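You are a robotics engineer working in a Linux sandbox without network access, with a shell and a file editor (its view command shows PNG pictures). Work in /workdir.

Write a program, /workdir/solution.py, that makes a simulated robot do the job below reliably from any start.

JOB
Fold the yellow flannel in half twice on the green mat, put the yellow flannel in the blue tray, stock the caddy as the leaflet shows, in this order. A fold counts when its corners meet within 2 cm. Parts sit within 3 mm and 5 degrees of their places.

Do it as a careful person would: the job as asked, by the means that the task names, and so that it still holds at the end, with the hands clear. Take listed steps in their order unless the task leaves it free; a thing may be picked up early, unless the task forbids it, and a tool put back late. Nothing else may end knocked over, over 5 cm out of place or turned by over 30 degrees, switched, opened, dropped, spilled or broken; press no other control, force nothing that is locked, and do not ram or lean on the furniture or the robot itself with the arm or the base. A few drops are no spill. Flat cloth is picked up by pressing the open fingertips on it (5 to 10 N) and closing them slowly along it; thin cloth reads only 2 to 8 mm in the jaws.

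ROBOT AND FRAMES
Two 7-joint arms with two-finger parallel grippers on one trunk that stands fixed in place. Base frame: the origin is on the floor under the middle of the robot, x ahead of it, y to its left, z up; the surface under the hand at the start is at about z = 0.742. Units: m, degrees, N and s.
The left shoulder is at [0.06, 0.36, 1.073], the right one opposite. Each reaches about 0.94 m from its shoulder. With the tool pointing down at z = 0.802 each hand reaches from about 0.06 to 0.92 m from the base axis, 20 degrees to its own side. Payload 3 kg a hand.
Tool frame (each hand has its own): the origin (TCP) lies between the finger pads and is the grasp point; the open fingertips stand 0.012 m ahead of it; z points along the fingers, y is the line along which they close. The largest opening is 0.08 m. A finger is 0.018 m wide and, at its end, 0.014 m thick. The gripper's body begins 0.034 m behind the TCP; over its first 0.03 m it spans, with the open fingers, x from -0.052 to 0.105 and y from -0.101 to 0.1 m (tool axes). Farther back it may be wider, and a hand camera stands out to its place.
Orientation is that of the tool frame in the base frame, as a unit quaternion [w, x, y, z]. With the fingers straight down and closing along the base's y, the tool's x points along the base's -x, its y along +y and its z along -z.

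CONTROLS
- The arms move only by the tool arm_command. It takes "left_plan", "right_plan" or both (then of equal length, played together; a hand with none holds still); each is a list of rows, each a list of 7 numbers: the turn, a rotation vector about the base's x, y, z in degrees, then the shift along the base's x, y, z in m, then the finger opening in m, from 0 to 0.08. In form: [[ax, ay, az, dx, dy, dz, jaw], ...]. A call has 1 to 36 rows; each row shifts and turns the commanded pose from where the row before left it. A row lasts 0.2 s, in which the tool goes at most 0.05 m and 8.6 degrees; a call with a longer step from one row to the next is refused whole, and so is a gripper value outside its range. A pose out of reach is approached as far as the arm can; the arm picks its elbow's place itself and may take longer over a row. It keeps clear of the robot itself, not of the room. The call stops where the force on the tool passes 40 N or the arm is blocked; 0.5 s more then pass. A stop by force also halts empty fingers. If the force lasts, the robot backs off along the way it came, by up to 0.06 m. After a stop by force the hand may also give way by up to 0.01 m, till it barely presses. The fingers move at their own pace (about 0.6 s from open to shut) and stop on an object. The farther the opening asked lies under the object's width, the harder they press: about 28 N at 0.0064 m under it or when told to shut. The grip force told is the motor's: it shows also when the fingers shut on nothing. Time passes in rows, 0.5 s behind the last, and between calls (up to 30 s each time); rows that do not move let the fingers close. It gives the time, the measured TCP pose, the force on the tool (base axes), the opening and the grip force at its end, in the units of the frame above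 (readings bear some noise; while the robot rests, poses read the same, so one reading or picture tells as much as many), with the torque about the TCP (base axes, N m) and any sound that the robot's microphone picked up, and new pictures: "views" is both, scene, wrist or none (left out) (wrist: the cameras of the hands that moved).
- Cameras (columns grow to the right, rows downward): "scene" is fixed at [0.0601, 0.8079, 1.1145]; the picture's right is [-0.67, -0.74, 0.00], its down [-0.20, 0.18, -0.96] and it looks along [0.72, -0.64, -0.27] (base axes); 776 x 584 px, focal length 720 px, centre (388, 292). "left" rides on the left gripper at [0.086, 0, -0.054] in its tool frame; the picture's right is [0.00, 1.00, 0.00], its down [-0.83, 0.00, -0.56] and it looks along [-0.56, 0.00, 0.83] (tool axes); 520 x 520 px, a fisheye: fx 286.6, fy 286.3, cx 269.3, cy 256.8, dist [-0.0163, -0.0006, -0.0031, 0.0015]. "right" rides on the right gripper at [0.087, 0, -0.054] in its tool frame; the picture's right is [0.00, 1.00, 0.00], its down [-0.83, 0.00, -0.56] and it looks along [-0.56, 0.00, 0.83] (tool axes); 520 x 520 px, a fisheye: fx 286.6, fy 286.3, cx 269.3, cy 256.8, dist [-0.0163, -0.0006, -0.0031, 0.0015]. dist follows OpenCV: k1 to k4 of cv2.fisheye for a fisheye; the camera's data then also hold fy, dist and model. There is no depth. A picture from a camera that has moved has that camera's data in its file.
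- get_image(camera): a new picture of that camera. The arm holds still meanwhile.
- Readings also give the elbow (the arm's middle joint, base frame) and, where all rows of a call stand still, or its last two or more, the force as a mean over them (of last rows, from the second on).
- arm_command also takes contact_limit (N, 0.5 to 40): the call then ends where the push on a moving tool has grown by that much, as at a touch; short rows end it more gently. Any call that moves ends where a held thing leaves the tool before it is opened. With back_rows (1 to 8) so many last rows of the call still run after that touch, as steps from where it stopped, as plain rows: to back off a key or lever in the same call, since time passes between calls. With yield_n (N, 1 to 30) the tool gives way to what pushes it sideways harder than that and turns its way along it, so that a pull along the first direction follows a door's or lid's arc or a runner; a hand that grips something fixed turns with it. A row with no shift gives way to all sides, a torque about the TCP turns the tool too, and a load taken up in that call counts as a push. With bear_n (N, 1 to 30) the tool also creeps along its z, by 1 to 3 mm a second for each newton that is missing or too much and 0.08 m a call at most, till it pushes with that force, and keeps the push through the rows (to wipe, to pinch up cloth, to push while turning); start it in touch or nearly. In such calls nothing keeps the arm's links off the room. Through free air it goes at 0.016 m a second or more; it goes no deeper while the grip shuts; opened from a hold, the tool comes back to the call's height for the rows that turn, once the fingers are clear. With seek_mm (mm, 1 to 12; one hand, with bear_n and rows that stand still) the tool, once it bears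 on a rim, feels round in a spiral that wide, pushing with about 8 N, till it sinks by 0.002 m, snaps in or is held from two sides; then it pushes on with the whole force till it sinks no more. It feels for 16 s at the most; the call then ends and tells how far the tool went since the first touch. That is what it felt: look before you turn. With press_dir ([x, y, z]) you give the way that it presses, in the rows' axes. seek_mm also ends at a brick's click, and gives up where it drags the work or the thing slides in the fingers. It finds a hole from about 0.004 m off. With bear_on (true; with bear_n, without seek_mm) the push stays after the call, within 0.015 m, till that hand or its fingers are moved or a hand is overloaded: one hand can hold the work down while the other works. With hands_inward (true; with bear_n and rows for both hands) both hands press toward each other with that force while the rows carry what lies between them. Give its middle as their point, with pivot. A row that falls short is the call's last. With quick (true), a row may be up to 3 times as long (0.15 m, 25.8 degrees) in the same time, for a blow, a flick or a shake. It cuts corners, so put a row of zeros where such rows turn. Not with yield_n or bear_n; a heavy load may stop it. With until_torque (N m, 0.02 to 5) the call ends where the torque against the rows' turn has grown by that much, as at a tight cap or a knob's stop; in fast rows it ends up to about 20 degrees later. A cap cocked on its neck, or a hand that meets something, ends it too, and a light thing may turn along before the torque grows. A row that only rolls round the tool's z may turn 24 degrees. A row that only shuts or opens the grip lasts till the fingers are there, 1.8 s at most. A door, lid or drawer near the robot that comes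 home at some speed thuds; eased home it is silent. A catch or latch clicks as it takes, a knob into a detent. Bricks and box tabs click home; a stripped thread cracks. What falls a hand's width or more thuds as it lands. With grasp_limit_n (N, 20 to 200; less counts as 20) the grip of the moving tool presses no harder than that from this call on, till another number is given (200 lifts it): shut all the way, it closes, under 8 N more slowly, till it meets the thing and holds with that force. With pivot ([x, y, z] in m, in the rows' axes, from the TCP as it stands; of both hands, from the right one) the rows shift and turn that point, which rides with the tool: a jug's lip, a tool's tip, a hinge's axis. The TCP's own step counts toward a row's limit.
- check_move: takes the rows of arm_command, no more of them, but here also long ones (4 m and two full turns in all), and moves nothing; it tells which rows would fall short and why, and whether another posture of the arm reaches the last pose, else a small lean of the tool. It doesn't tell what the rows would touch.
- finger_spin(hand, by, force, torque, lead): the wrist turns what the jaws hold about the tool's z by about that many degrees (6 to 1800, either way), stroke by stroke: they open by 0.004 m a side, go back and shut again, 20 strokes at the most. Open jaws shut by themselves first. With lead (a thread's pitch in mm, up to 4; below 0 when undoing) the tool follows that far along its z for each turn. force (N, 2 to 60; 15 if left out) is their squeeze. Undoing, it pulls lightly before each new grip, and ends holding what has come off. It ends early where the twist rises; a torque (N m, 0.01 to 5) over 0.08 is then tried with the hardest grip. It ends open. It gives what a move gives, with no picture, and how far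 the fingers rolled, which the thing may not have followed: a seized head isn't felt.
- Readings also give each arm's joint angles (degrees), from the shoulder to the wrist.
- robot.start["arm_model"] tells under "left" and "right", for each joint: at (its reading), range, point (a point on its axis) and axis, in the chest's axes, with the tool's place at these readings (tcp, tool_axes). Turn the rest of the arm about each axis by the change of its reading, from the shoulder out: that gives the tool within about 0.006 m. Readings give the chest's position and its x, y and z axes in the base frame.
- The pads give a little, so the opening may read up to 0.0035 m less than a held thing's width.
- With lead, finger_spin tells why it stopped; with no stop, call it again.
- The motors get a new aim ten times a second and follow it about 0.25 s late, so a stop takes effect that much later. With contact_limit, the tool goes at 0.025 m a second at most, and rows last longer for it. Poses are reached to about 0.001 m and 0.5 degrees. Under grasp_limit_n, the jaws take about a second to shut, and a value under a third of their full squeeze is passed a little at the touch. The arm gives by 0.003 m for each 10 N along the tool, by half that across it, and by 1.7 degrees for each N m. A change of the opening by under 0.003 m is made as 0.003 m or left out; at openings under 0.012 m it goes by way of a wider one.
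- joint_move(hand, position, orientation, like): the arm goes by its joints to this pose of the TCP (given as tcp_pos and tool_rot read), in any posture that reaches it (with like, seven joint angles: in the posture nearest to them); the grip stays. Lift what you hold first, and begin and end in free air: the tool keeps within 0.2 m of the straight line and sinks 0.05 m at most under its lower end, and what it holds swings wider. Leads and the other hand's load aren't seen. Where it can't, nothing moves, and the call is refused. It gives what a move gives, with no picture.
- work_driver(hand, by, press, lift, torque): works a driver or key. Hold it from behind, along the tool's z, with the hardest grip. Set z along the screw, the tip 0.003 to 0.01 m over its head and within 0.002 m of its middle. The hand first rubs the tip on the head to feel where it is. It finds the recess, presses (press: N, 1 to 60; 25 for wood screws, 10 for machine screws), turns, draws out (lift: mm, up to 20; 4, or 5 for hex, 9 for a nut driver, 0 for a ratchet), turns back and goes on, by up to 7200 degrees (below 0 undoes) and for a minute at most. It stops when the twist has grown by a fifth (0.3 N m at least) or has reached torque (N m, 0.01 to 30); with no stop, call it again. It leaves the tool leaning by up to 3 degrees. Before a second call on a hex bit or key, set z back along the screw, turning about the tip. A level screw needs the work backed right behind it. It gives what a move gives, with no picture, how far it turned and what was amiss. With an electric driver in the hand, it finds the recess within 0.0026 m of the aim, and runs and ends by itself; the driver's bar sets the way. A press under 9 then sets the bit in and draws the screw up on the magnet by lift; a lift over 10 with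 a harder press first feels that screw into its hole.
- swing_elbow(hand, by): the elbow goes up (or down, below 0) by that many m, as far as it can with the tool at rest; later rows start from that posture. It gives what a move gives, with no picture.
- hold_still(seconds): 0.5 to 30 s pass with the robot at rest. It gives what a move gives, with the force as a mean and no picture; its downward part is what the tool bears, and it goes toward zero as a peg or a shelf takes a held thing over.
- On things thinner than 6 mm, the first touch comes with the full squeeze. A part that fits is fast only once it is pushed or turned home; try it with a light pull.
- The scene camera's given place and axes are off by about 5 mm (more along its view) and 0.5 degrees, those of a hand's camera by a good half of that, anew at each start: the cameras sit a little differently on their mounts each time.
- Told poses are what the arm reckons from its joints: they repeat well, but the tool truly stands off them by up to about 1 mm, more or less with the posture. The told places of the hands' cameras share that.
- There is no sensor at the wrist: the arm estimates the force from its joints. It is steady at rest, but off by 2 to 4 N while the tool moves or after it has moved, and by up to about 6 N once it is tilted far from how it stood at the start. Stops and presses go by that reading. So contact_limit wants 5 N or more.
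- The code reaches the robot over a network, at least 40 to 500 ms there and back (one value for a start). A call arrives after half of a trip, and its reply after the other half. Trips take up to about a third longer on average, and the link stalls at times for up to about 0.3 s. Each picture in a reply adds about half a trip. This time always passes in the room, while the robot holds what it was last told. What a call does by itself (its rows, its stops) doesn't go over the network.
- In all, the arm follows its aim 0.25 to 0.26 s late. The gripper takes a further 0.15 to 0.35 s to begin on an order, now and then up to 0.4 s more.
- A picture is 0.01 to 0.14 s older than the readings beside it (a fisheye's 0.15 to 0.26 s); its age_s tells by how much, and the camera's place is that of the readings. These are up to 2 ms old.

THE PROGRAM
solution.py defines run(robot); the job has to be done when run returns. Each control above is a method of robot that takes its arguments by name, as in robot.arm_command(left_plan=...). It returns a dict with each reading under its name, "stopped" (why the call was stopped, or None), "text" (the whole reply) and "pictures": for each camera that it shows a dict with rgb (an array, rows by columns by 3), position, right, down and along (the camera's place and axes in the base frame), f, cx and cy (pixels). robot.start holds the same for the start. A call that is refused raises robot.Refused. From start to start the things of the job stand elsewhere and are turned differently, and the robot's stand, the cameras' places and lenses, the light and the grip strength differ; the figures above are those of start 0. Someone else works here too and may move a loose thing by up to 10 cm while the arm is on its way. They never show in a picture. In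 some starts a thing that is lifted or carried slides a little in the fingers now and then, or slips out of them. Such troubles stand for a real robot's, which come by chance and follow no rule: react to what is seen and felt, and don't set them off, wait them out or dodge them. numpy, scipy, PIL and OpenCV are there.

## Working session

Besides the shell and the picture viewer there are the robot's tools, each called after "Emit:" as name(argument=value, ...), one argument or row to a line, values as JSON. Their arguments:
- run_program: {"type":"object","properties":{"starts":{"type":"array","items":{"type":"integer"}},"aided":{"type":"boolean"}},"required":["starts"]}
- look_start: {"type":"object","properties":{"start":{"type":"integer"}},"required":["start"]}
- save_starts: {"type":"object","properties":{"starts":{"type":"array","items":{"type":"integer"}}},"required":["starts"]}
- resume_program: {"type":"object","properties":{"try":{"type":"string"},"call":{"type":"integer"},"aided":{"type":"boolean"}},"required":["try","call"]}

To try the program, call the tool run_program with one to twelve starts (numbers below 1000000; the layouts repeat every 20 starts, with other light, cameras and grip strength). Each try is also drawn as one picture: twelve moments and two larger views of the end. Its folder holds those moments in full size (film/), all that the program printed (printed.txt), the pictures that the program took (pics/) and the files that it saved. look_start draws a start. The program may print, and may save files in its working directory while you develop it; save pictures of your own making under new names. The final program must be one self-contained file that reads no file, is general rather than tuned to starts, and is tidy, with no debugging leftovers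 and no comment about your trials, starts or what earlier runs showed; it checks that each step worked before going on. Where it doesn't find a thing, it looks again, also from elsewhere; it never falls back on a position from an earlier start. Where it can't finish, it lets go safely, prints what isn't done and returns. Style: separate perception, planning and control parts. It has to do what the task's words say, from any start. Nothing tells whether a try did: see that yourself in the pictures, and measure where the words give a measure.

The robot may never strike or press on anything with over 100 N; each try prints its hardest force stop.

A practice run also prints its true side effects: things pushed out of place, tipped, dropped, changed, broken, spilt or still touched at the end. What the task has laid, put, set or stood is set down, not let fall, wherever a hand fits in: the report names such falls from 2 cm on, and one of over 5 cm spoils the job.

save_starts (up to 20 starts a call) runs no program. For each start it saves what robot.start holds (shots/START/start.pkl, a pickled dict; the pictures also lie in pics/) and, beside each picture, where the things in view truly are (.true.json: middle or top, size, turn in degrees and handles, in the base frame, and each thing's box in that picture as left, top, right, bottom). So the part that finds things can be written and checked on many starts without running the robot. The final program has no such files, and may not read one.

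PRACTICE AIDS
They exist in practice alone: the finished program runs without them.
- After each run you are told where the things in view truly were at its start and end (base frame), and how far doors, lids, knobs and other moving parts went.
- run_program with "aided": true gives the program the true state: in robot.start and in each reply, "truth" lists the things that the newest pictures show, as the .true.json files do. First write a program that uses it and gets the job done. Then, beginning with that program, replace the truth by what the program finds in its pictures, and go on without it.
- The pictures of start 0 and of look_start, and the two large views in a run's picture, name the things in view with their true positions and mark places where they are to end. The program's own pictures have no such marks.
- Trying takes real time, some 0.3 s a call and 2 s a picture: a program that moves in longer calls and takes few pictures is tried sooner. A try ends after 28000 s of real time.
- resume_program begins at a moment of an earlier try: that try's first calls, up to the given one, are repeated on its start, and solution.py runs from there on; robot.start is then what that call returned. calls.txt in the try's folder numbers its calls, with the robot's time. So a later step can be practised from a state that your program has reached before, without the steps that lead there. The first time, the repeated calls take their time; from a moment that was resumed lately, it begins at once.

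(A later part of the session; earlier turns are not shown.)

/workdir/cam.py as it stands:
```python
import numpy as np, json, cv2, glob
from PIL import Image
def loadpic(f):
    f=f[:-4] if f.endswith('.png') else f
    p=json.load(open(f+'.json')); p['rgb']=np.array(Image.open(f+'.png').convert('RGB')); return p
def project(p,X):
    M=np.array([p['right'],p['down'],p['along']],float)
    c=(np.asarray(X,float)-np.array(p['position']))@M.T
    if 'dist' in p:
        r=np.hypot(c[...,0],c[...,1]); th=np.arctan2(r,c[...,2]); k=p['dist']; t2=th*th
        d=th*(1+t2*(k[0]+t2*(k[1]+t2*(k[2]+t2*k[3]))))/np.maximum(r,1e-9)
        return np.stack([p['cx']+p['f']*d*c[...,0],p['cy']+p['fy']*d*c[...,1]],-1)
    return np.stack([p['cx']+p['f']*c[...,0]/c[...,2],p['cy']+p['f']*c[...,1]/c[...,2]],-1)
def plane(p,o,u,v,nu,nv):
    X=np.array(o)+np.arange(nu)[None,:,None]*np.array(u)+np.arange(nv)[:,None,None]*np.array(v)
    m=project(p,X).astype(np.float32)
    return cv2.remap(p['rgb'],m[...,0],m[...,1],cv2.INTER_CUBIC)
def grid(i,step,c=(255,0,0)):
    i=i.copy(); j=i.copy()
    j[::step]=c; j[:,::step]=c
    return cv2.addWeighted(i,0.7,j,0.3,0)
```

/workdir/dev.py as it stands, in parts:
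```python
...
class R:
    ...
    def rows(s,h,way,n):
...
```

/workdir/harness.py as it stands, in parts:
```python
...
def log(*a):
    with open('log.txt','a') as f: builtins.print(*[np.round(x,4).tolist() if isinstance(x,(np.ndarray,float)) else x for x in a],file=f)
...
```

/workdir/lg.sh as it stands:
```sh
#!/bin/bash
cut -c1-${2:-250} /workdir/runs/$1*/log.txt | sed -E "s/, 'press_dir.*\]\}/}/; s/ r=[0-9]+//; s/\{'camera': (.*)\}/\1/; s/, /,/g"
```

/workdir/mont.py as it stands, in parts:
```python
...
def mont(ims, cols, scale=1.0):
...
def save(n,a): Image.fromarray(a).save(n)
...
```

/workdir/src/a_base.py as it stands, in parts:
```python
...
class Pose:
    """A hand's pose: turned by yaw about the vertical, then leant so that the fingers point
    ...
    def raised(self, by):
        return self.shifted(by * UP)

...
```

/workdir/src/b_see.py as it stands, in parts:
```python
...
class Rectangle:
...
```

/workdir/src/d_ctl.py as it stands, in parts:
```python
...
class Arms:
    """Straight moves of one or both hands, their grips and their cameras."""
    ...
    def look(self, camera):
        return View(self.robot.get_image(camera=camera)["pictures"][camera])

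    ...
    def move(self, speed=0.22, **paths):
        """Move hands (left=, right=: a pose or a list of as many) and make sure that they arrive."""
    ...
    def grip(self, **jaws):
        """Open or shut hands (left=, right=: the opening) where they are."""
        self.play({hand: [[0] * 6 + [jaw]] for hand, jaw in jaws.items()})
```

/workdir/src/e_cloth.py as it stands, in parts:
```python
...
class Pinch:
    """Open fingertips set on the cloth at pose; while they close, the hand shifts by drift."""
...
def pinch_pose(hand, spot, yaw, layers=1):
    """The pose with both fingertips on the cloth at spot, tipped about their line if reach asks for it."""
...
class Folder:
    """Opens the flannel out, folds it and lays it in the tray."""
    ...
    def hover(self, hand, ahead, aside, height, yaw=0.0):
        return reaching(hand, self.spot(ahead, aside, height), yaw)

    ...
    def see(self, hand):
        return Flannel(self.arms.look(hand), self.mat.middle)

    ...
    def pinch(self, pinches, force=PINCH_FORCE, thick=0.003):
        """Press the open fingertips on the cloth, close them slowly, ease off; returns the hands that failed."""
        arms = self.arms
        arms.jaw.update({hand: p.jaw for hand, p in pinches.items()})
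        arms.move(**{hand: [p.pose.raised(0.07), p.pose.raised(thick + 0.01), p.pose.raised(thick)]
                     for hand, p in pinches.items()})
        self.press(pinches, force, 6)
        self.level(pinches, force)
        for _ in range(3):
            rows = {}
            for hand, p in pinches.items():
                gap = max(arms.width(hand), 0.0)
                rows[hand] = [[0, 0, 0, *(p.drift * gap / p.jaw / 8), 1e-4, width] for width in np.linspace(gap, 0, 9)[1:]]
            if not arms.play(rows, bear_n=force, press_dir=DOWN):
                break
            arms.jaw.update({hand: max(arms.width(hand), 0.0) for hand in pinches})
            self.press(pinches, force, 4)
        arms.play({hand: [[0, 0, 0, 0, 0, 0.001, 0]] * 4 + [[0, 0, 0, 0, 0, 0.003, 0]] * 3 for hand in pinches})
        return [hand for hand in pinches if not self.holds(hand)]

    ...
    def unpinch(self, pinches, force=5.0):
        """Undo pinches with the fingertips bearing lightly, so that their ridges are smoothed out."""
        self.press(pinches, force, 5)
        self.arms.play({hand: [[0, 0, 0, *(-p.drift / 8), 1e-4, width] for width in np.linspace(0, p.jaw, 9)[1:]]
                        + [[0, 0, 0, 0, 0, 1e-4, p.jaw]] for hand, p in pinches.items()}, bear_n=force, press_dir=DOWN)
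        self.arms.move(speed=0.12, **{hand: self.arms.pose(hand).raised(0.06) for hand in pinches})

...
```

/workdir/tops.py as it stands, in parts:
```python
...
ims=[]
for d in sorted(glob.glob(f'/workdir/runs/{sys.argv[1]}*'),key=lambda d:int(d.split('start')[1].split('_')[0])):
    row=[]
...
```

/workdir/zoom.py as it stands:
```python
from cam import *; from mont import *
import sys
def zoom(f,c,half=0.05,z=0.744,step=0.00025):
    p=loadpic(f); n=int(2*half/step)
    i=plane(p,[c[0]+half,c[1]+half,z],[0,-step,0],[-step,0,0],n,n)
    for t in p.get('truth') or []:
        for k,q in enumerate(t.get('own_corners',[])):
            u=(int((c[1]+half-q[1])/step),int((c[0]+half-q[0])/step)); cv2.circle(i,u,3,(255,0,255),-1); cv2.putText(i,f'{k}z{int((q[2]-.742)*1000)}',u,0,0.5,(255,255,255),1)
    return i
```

```bash
cd /workdir; cat > view.py <<'E'
from zoom import *
import glob,sys
d=glob.glob(f'runs/{sys.argv[1]}*')[0]+'/'
ims=[]
for f in sorted(glob.glob(d+'c[0-9]*.png')):
    n=f.split('/')[-1][1:4]; i=np.array(Image.open(f))
    if glob.glob(d+f'top{n}.png'): i=np.array(Image.open(d+f'top{n}.png'))[:440,20:]
    elif 'scene' in f: i=cv2.resize(i[230:450,420:690],None,fx=2,fy=2,interpolation=cv2.INTER_CUBIC)
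    else: i=i[20:460]
    i=i.copy(); cv2.putText(i,n,(5,22),0,0.8,(255,0,255),2); ims.append(i)
save('v/a.png',mont(ims,int(sys.argv[2]),float(sys.argv[3])))
E
./lg.sh 016 200 | grep -v '^\[[0-9]*\] \(survey>\)\?move'; python3 view.py 016 4 0.8
```

```text
[2] pinch>move t=200.4   r:[0.7321,-0.1415,0.7618] F[-0.9,0.8,0.1] w0.0601 g0.1
[3] pinch>press t=202.2 {'bear_n': 9.0}  r:[0.7324,-0.1413,0.7569] F[-3.0,0.5,8.4] w0.0601 g0.4
share right 0.0601
[4] pinch t=206.5 {'bear_n': 9.0} STOP stopped in row 6 (right hand): the held thing left the tool; the commanded pose is now the r:[0.7341,-0.142,0.7574] F[-1.4,
[5] pinch>press t=207.9 {'bear_n': 9.0}  r:[0.7343,-0.1417,0.7569] F[-5.7,1.0,10.4] w0.0151 g0.3
[6] pinch t=211.1 {'bear_n': 9.0}  r:[0.7344,-0.141,0.757] F[-2.4,2.1,8.8] w0.0023 g25.3
[7] pinch t=213.1   r:[0.7337,-0.1421,0.7646] F[-1.4,-0.1,0.0] w0.0021 g25.0
failed []
[8] look t= 'right'  [[0.607,0.007,0.745],[0.601,-0.281,0.745],[0.6,-0.302,0.743],[0.601,0.012,0.743]] 0.47
[9] look t= 'scene'  [[0.607,0.007,0.745],[0.601,-0.281,0.745],[0.6,-0.302,0.743],[0.601,0.012,0.743]] 0.47
[10] grip t=215.1   r:[0.7337,-0.1421,0.7656] F[-0.8,-0.7,0.1] w0.0203 g0.1
[12] look t= 'right'  [[0.607,0.007,0.745],[0.601,-0.281,0.745],[0.6,-0.302,0.743],[0.601,0.013,0.743]] 0.47
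[13] pinch>move t=218.6   r:[0.6667,-0.1406,0.7604] F[-0.8,0.3,0.8] w0.0403 g0.1
[14] pinch>press t=220.4 {'bear_n': 6}  r:[0.6671,-0.1405,0.7571] F[-2.3,-0.7,6.2] w0.0403 g0.1
share right 0.4938
[15] pinch t=223.4 {'bear_n': 6}  r:[0.6678,-0.1404,0.7569] F[-1.0,1.8,5.4] w0.0023 g33.0
[16] pinch t=225.4   r:[0.667,-0.1408,0.7668] F[0.9,0.1,-1.8] w0.0023 g33.8
failed []
[17] look t= 'right'  [[0.6,-0.009,0.746],[0.598,-0.263,0.744],[0.6,-0.301,0.743],[0.601,0.012,0.743]] 0.47
[19] look t= 'scene'  [[0.597,-0.125,0.802],[0.614,-0.126,0.807],[0.66,-0.26,0.743],[0.687,-0.036,0.743]] 0.17
[21] look t= 'scene'  [[0.621,-0.195,0.786],[0.614,-0.205,0.792],[0.674,-0.242,0.743],[0.687,-0.036,0.743]] 0.17
[23] look t= 'scene'  [[0.622,-0.226,0.743],[0.62,-0.212,0.747],[0.669,-0.221,0.743],[0.688,-0.059,0.748]] 0.22
[24] grip t=242.4   r:[0.7427,-0.1448,0.7669] F[-2.1,-0.6,0.0] w0.0252 g0.0
[27] see>look t= 'right'  [[0.622,-0.227,0.743],[0.62,-0.212,0.746],[0.669,-0.221,0.743],[0.688,-0.059,0.747]] 0.24
```

View /workdir/v/a.png

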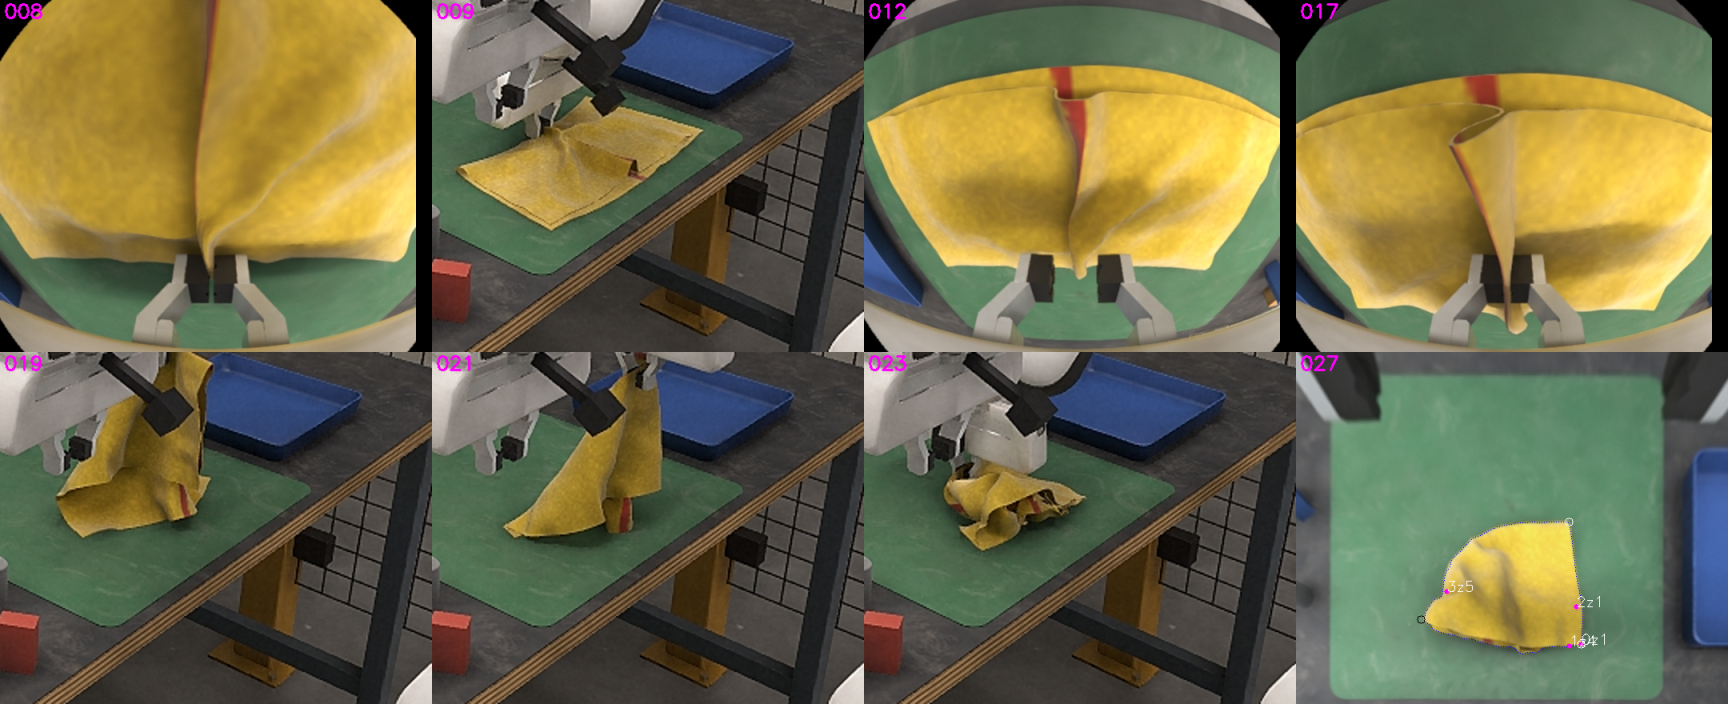

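```bash
cd /workdir; cat > solution.py <<'E'
import sys; sys.path.insert(0,'/workdir')
import harness, numpy as np
from harness import log
from dataclasses import replace
def f(m,p):
    A=m.Arms(p); mat=m.Rectangle(np.array([0.758,-0.12]),np.array([0.41,0.42]),0); F=m.Folder(A,mat)
    def scoop(edge,inward,yaw,jaw=0.05,out=0.006):
        edge=np.array(edge); inward=np.array(inward,float)
        pose=m.pinch_pose('right',edge+(jaw/2-out)*inward,yaw,1)
        pose=replace(pose,lean=pose.lean+1.8*inward)
        P={'right':m.Pinch(pose,jaw,jaw/2*inward)}
        A.move(right=pose.raised(0.08))
        log('failed',F.pinch(P))
        A.look('right')
        A.move(speed=0.08,right=A.pose('right').raised(0.03)); A.look('right')
        A.move(speed=0.08,right=A.pose('right').raised(-0.036))
        F.unpinch(P); A.look('right')
    scoop((0.667,-0.298),(0,1),0)
    scoop((0.742,-0.141),(-1,0),90)
    scoop((0.59,-0.06),(1,0),90)
def run(robot): harness.run(robot,f)
E
```

```text
(no output)
```

Emit:
resume_program(
  try="015_start16",
  call=94,
  aided=true,
)

```text
start 16: the program ran to its end; ended at 253 s after 39 calls; force stops 0; side effects: none; picture: runs/017_start16/film.png
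truly, at the start (base frame, m): yellow flannel middle [0.71, -0.179, 0.763], its own corners [[0.667, -0.08, 0.743], [0.755, -0.17, 0.743], [0.656, -0.277, 0.743], [0.766, -0.172, 0.773]], 20% lying open; green mat top [0.758, -0.12, 0.742], turned -90.0 degrees; tray top [0.728, -0.46, 0.744], turned -90.0 degrees; polishing caddy middle [0.844, 0.282, 0.756], turned -105.0 degrees; polish bottle middle [0.718, 0.316, 0.783], turned -35.0 degrees; large felt bob middle [0.679, 0.244, 0.771], turned -51.0 degrees; small felt bob middle [0.682, 0.125, 0.773], turned 137.0 degrees; compound bar middle [0.593, 0.26, 0.767], turned -9.0 degrees; compound bar middle [0.585, 0.2, 0.767], turned 28.0 degrees; compound bar middle [0.796, 0.129, 0.767], turned -141.0 degrees; blue tray middle [0.728, -0.46, 0.755], turned -90.0 degrees
truly, at the end (base frame, m): yellow flannel middle [0.665, -0.139, 0.748], its own corners [[0.596, 0.005, 0.746], [0.6, -0.279, 0.745], [0.618, -0.287, 0.744], [0.602, -0.017, 0.744]], 43% lying open; green mat top [0.758, -0.12, 0.742], turned -90.0 degrees; tray top [0.728, -0.46, 0.744], turned -90.0 degrees; polishing caddy middle [0.844, 0.282, 0.756], turned -105.0 degrees; polish bottle middle [0.718, 0.316, 0.783], turned -35.0 degrees; large felt bob middle [0.679, 0.244, 0.771], turned -51.0 degrees; small felt bob middle [0.682, 0.125, 0.773], turned 137.0 degrees; compound bar middle [0.593, 0.26, 0.767], turned -9.0 degrees; compound bar middle [0.585, 0.2, 0.767], turned 28.0 degrees; compound bar middle [0.796, 0.129, 0.767], turned -141.0 degrees; blue tray middle [0.728, -0.46, 0.755], turned -90.0 degrees
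```

```bash
cd /workdir; ./lg.sh 017 200 | grep -v '^\[[0-9]*\] \(.*>\)\?move'; python3 view.py 017 3 0.9
```

```text
[3] pinch>press t=202.2 {'bear_n': 9.0}  r:[0.6675,-0.2789,0.7561] F[-3.2,0.8,8.7] w0.0499 g0.1
share right 0.4167
[4] pinch t=204.4 {'bear_n': 9.0}  r:[0.6692,-0.2578,0.7565] F[-0.3,-7.0,10.9] w0.0083 g18.7
[5] pinch t=206.4   r:[0.667,-0.2546,0.7649] F[0.8,1.9,-1.5] w0.0039 g3.9
failed []
[6] look t= 'right'  [[0.589,0.013,0.744],[0.608,-0.293,0.745],[0.609,-0.298,0.743],[0.59,0.013,0.743]] 0.47
[8] look t= 'right'  [[0.589,0.013,0.744],[0.625,-0.279,0.755],[0.628,-0.285,0.743],[0.59,0.013,0.743]] 0.45
[10] unpinch>press t=211.6 {'bear_n': 5.0}  r:[0.6675,-0.2548,0.7568] F[-2.1,0.6,5.5] w0.0039 g3.8
[11] unpinch t=214.0 {'bear_n': 5.0}  r:[0.6673,-0.2775,0.7562] F[-0.6,7.3,6.6] w0.0499 g0.0
[13] look t= 'right'  [[0.589,0.013,0.744],[0.604,-0.287,0.743],[0.622,-0.293,0.744],[0.59,0.013,0.743]] 0.48
[16] pinch>press t=221.8 {'bear_n': 9.0}  r:[0.7232,-0.1412,0.7562] F[-5.2,0.1,8.6] w0.0502 g0.1
share right -0.6597
[17] pinch t=224.1 {'bear_n': 9.0}  r:[0.7019,-0.1411,0.7566] F[8.1,0.4,11.2] w0.0026 g33.8
[18] pinch t=226.1   r:[0.6977,-0.1417,0.7635] F[-0.2,0.6,-1.6] w0.0026 g33.9
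failed []
[19] look t= 'right'  [[0.592,0.011,0.745],[0.604,-0.287,0.743],[0.622,-0.292,0.744],[0.593,0.014,0.743]] 0.44
[21] look t= 'right'  [[0.592,0.011,0.745],[0.604,-0.287,0.743],[0.622,-0.292,0.744],[0.593,0.014,0.743]] 0.43
[23] unpinch>press t=230.5 {'bear_n': 5.0}  r:[0.6979,-0.1413,0.757] F[-2.8,0.8,5.7] w0.0026 g34.0
[24] unpinch t=232.9 {'bear_n': 5.0}  r:[0.722,-0.1411,0.756] F[-5.2,0.2,6.4] w0.0499 g0.2
[26] look t= 'right'  [[0.592,0.012,0.745],[0.604,-0.287,0.743],[0.622,-0.292,0.744],[0.593,0.014,0.743]] 0.45
[29] pinch>press t=239.5 {'bear_n': 9.0}  r:[0.6095,-0.0599,0.756] F[-4.2,-1.5,9.3] w0.0502 g0.1
share right -0.2431
[30] pinch t=242.4 {'bear_n': 9.0}  r:[0.6321,-0.0588,0.7566] F[-6.5,1.5,9.2] w0.0034 g33.6
[31] pinch t=244.4   r:[0.6343,-0.0601,0.7648] F[-0.9,1.7,-1.4] w0.0034 g33.7
failed []
[32] look t= 'right'  [[0.603,-0.006,0.744],[0.601,-0.282,0.743],[0.619,-0.288,0.745],[0.604,-0.002,0.743]] 0.4
[34] look t= 'right'  [[0.605,-0.014,0.768],[0.601,-0.28,0.744],[0.618,-0.287,0.744],[0.611,-0.017,0.759]] 0.39
[36] unpinch>press t=248.8 {'bear_n': 5.0}  r:[0.6343,-0.0603,0.7572] F[0.0,-0.8,4.0] w0.0034 g33.9
[37] unpinch t=251.2 {'bear_n': 5.0}  r:[0.6107,-0.0606,0.7561] F[5.2,-1.8,5.1] w0.0494 g0.0
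[39] look t= 'right'  [[0.596,0.005,0.746],[0.6,-0.279,0.745],[0.618,-0.287,0.744],[0.602,-0.017,0.744]] 0.43
```

View /workdir/v/a.png

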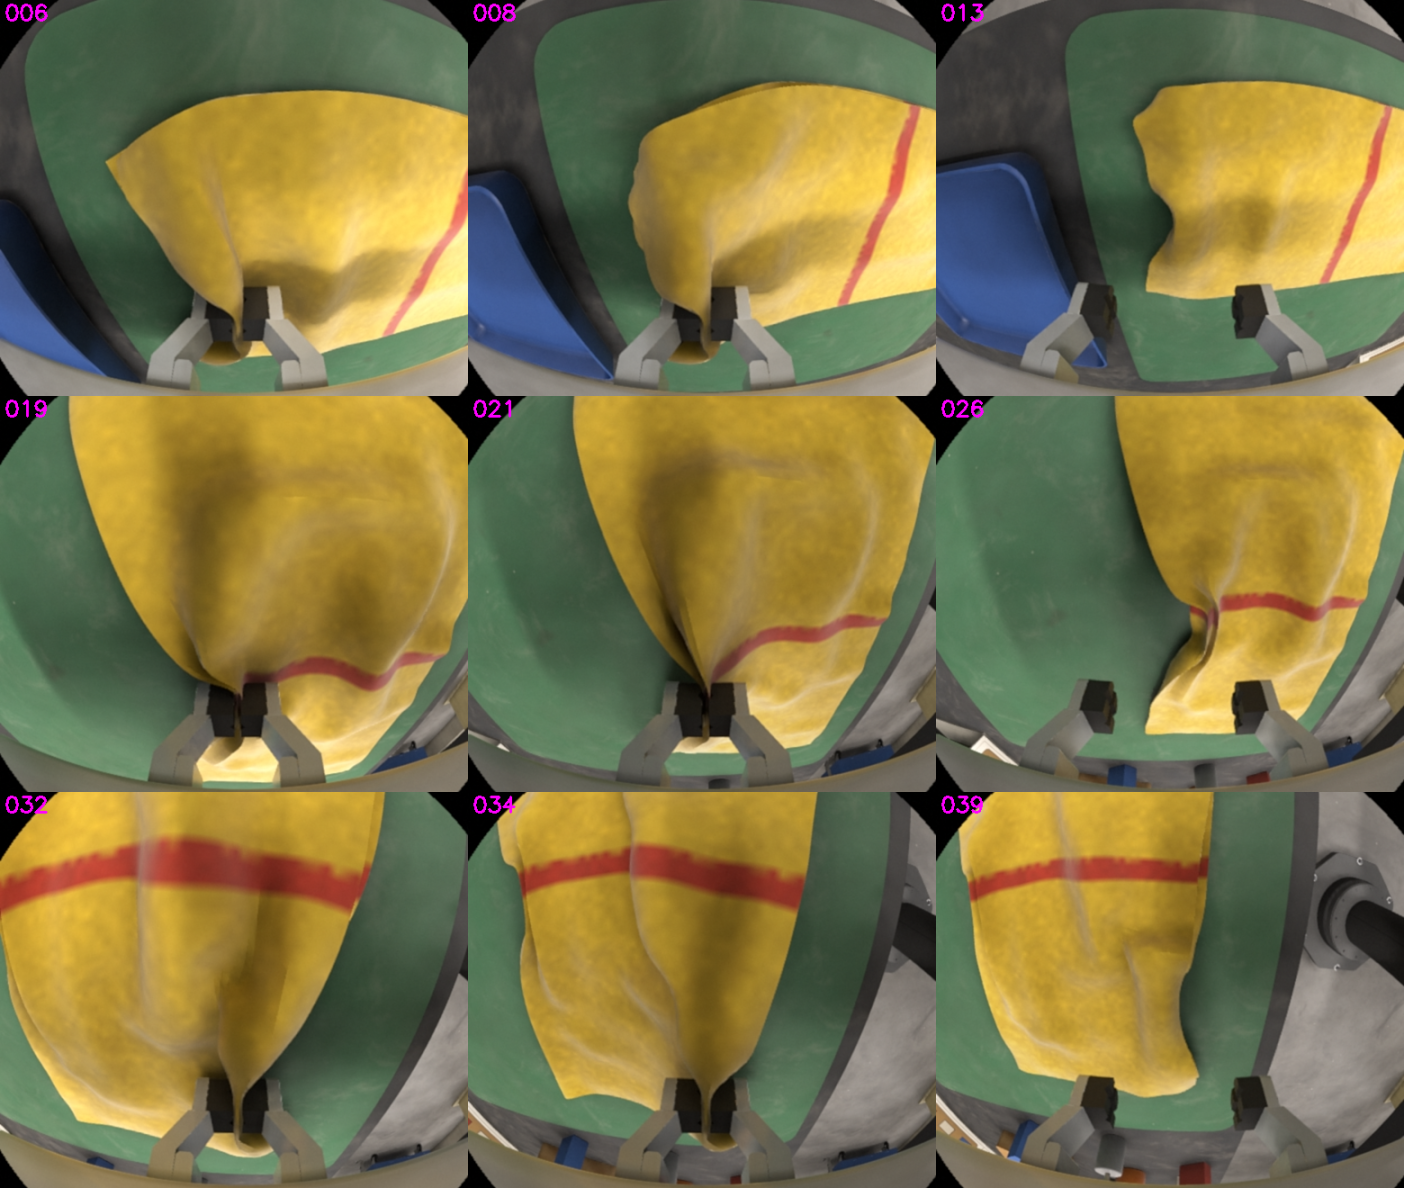

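```bash
cd /workdir; python3 - <<'E'
s=open('src/e_cloth.py').read()
s=s.replace('''                rows[hand] = [[0, 0, 0, *(p.drift * gap / p.jaw / 8), 1e-4, width] for width in np.linspace(gap, 0, 9)[1:]]
''','''                rows[hand] = [[0, 0, 0, *(p.drift * gap / p.jaw / 7), 1e-4, width]
                              for width in [*np.linspace(gap, min(gap, 0.011), 6)[1:], 0, 0]]
''')
open('src/e_cloth.py','w').write(s)
E
cat > solution.py <<'E'
import sys; sys.path.insert(0,'/workdir')
import harness, numpy as np
from harness import log
from dataclasses import replace
def f(m,p):
    A=m.Arms(p); mat=m.Rectangle(np.array([0.758,-0.12]),np.array([0.41,0.42]),0); F=m.Folder(A,mat)
    def survey():
        A.jaw['right']=0.08
        A.move(right=[A.pose('right').raised(0.06),F.hover('right',0.08,0,0.24)])
        return F.see('right')
    def scoop(edge,inward,yaw,jaw=0.032,out=0.006):
        edge=np.array(edge); inward=np.array(inward,float)
        pose=m.pinch_pose('right',edge+(jaw/2-out)*inward,yaw,1)
        pose=replace(pose,lean=pose.lean+1.8*inward)
        P={'right':m.Pinch(pose,jaw,jaw/2*inward)}
        A.move(right=pose.raised(0.08))
        log('failed',F.pinch(P))
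        A.look('right')
    A.move(left=m.Pose(np.array([0.45,0.45,1.05])))
    scoop((0.667,-0.298),(0,1),0)
    Q=lambda y,h:m.Pose(np.array([0.667,y,0.742+h]))
    A.move(speed=0.12,right=[Q(-0.25,0.07),Q(-0.145,0.145)]); A.look('scene')
    A.move(speed=0.12,right=[Q(-0.06,0.09),Q(-0.01,0.03),Q(-0.008,0.022)]); A.look('scene')
    A.grip(right=0.02)
    A.move(speed=0.1,right=Q(0.03,0.022))
    fl=survey()
    o=fl.outline; c=fl.middle; near=o[(np.abs(o[:,0]-0.667)<0.005)]; y=near[:,1].min(); log('spine',y)
    scoop((0.667,y),(0,1),0)
    A.move(speed=0.1,right=[Q(y+0.06,0.1),Q(y+0.08,0.19)])
    A.look('scene')
    A.move(speed=0.12,right=[F.hover('right',0.06,0,0.19,90)])
    A.look('scene')
    A.move(speed=0.12,right=[F.hover('right',a,0,h,90) for a,h in[(-0.03,0.19),(-0.03,0.12),(0.08,0.09),(0.18,0.03),(0.19,0.025)]])
    A.look('scene')
    A.grip(right=0.025)
    A.move(speed=0.1,right=F.hover('right',0.225,0,0.027,90))
    survey()
def run(robot): harness.run(robot,f)
E
```

```text
(no output)
```

Emit:
resume_program(
  try="015_start16",
  call=94,
  aided=true,
)

```text
start 16: the program ran to its end; ended at 250 s after 31 calls; force stops 0; side effects: none; picture: runs/018_start16/film.png
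truly, at the start (base frame, m): yellow flannel middle [0.71, -0.179, 0.763], its own corners [[0.667, -0.08, 0.743], [0.755, -0.17, 0.743], [0.656, -0.277, 0.743], [0.766, -0.172, 0.773]], 20% lying open; green mat top [0.758, -0.12, 0.742], turned -90.0 degrees; tray top [0.728, -0.46, 0.744], turned -90.0 degrees; polishing caddy middle [0.844, 0.282, 0.756], turned -105.0 degrees; polish bottle middle [0.718, 0.316, 0.783], turned -35.0 degrees; large felt bob middle [0.679, 0.244, 0.771], turned -51.0 degrees; small felt bob middle [0.682, 0.125, 0.773], turned 137.0 degrees; compound bar middle [0.593, 0.26, 0.767], turned -9.0 degrees; compound bar middle [0.585, 0.2, 0.767], turned 28.0 degrees; compound bar middle [0.796, 0.129, 0.767], turned -141.0 degrees; blue tray middle [0.728, -0.46, 0.755], turned -90.0 degrees
truly, at the end (base frame, m): yellow flannel middle [0.678, -0.148, 0.749], its own corners [[0.595, -0.216, 0.743], [0.601, -0.206, 0.764], [0.619, -0.22, 0.749], [0.593, -0.207, 0.743]], 25% lying open; green mat top [0.758, -0.12, 0.742], turned -90.0 degrees; tray top [0.728, -0.46, 0.744], turned -90.0 degrees; polishing caddy middle [0.844, 0.282, 0.756], turned -105.0 degrees; polish bottle middle [0.718, 0.316, 0.783], turned -35.0 degrees; large felt bob middle [0.679, 0.244, 0.771], turned -51.0 degrees; small felt bob middle [0.682, 0.125, 0.773], turned 137.0 degrees; compound bar middle [0.593, 0.26, 0.767], turned -9.0 degrees; compound bar middle [0.585, 0.2, 0.767], turned 28.0 degrees; compound bar middle [0.796, 0.129, 0.767], turned -141.0 degrees; blue tray middle [0.728, -0.46, 0.755], turned -90.0 degrees
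```

```bash
cd /workdir; ./lg.sh 018 200 | grep -v '^\[[0-9]*\] \(.*>\)\?move'; python3 view.py 018 3 0.9
```

```text
[4] pinch>press t=205.2 {'bear_n': 9.0}  r:[0.6673,-0.288,0.7563] F[-3.6,1.1,9.6] w0.032 g0.0
share right -0.1449
[5] pinch t=207.3 {'bear_n': 9.0}  r:[0.6684,-0.2751,0.7569] F[-0.6,-6.7,8.5] w0.0029 g34.3
[6] pinch t=209.5   r:[0.6665,-0.2715,0.7654] F[0.2,0.3,-1.9] w0.0029 g33.7
failed []
[7] look t= 'right'  [[0.588,0.014,0.744],[0.614,-0.29,0.746],[0.616,-0.3,0.743],[0.59,0.013,0.743]] 0.47
[9] look t= 'scene'  [[0.588,0.014,0.744],[0.616,-0.159,0.866],[0.643,-0.193,0.865],[0.59,0.013,0.743]] 0.29
[11] look t= 'scene'  [[0.587,0.014,0.744],[0.61,-0.02,0.764],[0.621,-0.026,0.788],[0.59,0.013,0.743]] 0.25
[12] grip t=218.0   r:[0.6669,-0.0084,0.7642] F[-0.3,0.4,1.3] w0.02 g0.0
[15] see>look t= 'right'  [[0.587,0.014,0.744],[0.602,0.022,0.761],[0.6,0.015,0.754],[0.59,0.013,0.743]] 0.26
spine -0.138
[18] pinch>press t=228.1 {'bear_n': 9.0}  r:[0.6672,-0.1285,0.7574] F[-2.6,0.8,7.7] w0.032 g0.4
share right 0.5797
[19] pinch t=230.2 {'bear_n': 9.0}  r:[0.6692,-0.1151,0.7577] F[1.9,-6.2,8.4] w0.0034 g33.9
[20] pinch t=232.3   r:[0.6663,-0.1126,0.7662] F[0.5,0.2,0.1] w0.0031 g33.7
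failed []
[21] look t= 'right'  [[0.587,0.016,0.744],[0.603,0.024,0.761],[0.598,0.016,0.754],[0.59,0.013,0.743]] 0.24
[23] look t= 'scene'  [[0.612,-0.074,0.767],[0.605,-0.03,0.78],[0.595,-0.035,0.795],[0.619,-0.081,0.771]] 0.09
[25] look t= 'scene'  [[0.639,-0.178,0.765],[0.601,-0.2,0.776],[0.598,-0.216,0.794],[0.644,-0.164,0.77]] 0.09
[27] look t= 'scene'  [[0.595,-0.216,0.743],[0.601,-0.205,0.764],[0.616,-0.221,0.749],[0.593,-0.207,0.743]] 0.24
[28] grip t=244.9   r:[0.7424,-0.1451,0.7669] F[-2.3,2.4,-0.1] w0.0252 g0.0
[31] see>look t= 'right'  [[0.595,-0.216,0.743],[0.601,-0.206,0.764],[0.619,-0.22,0.749],[0.593,-0.207,0.743]] 0.25
```

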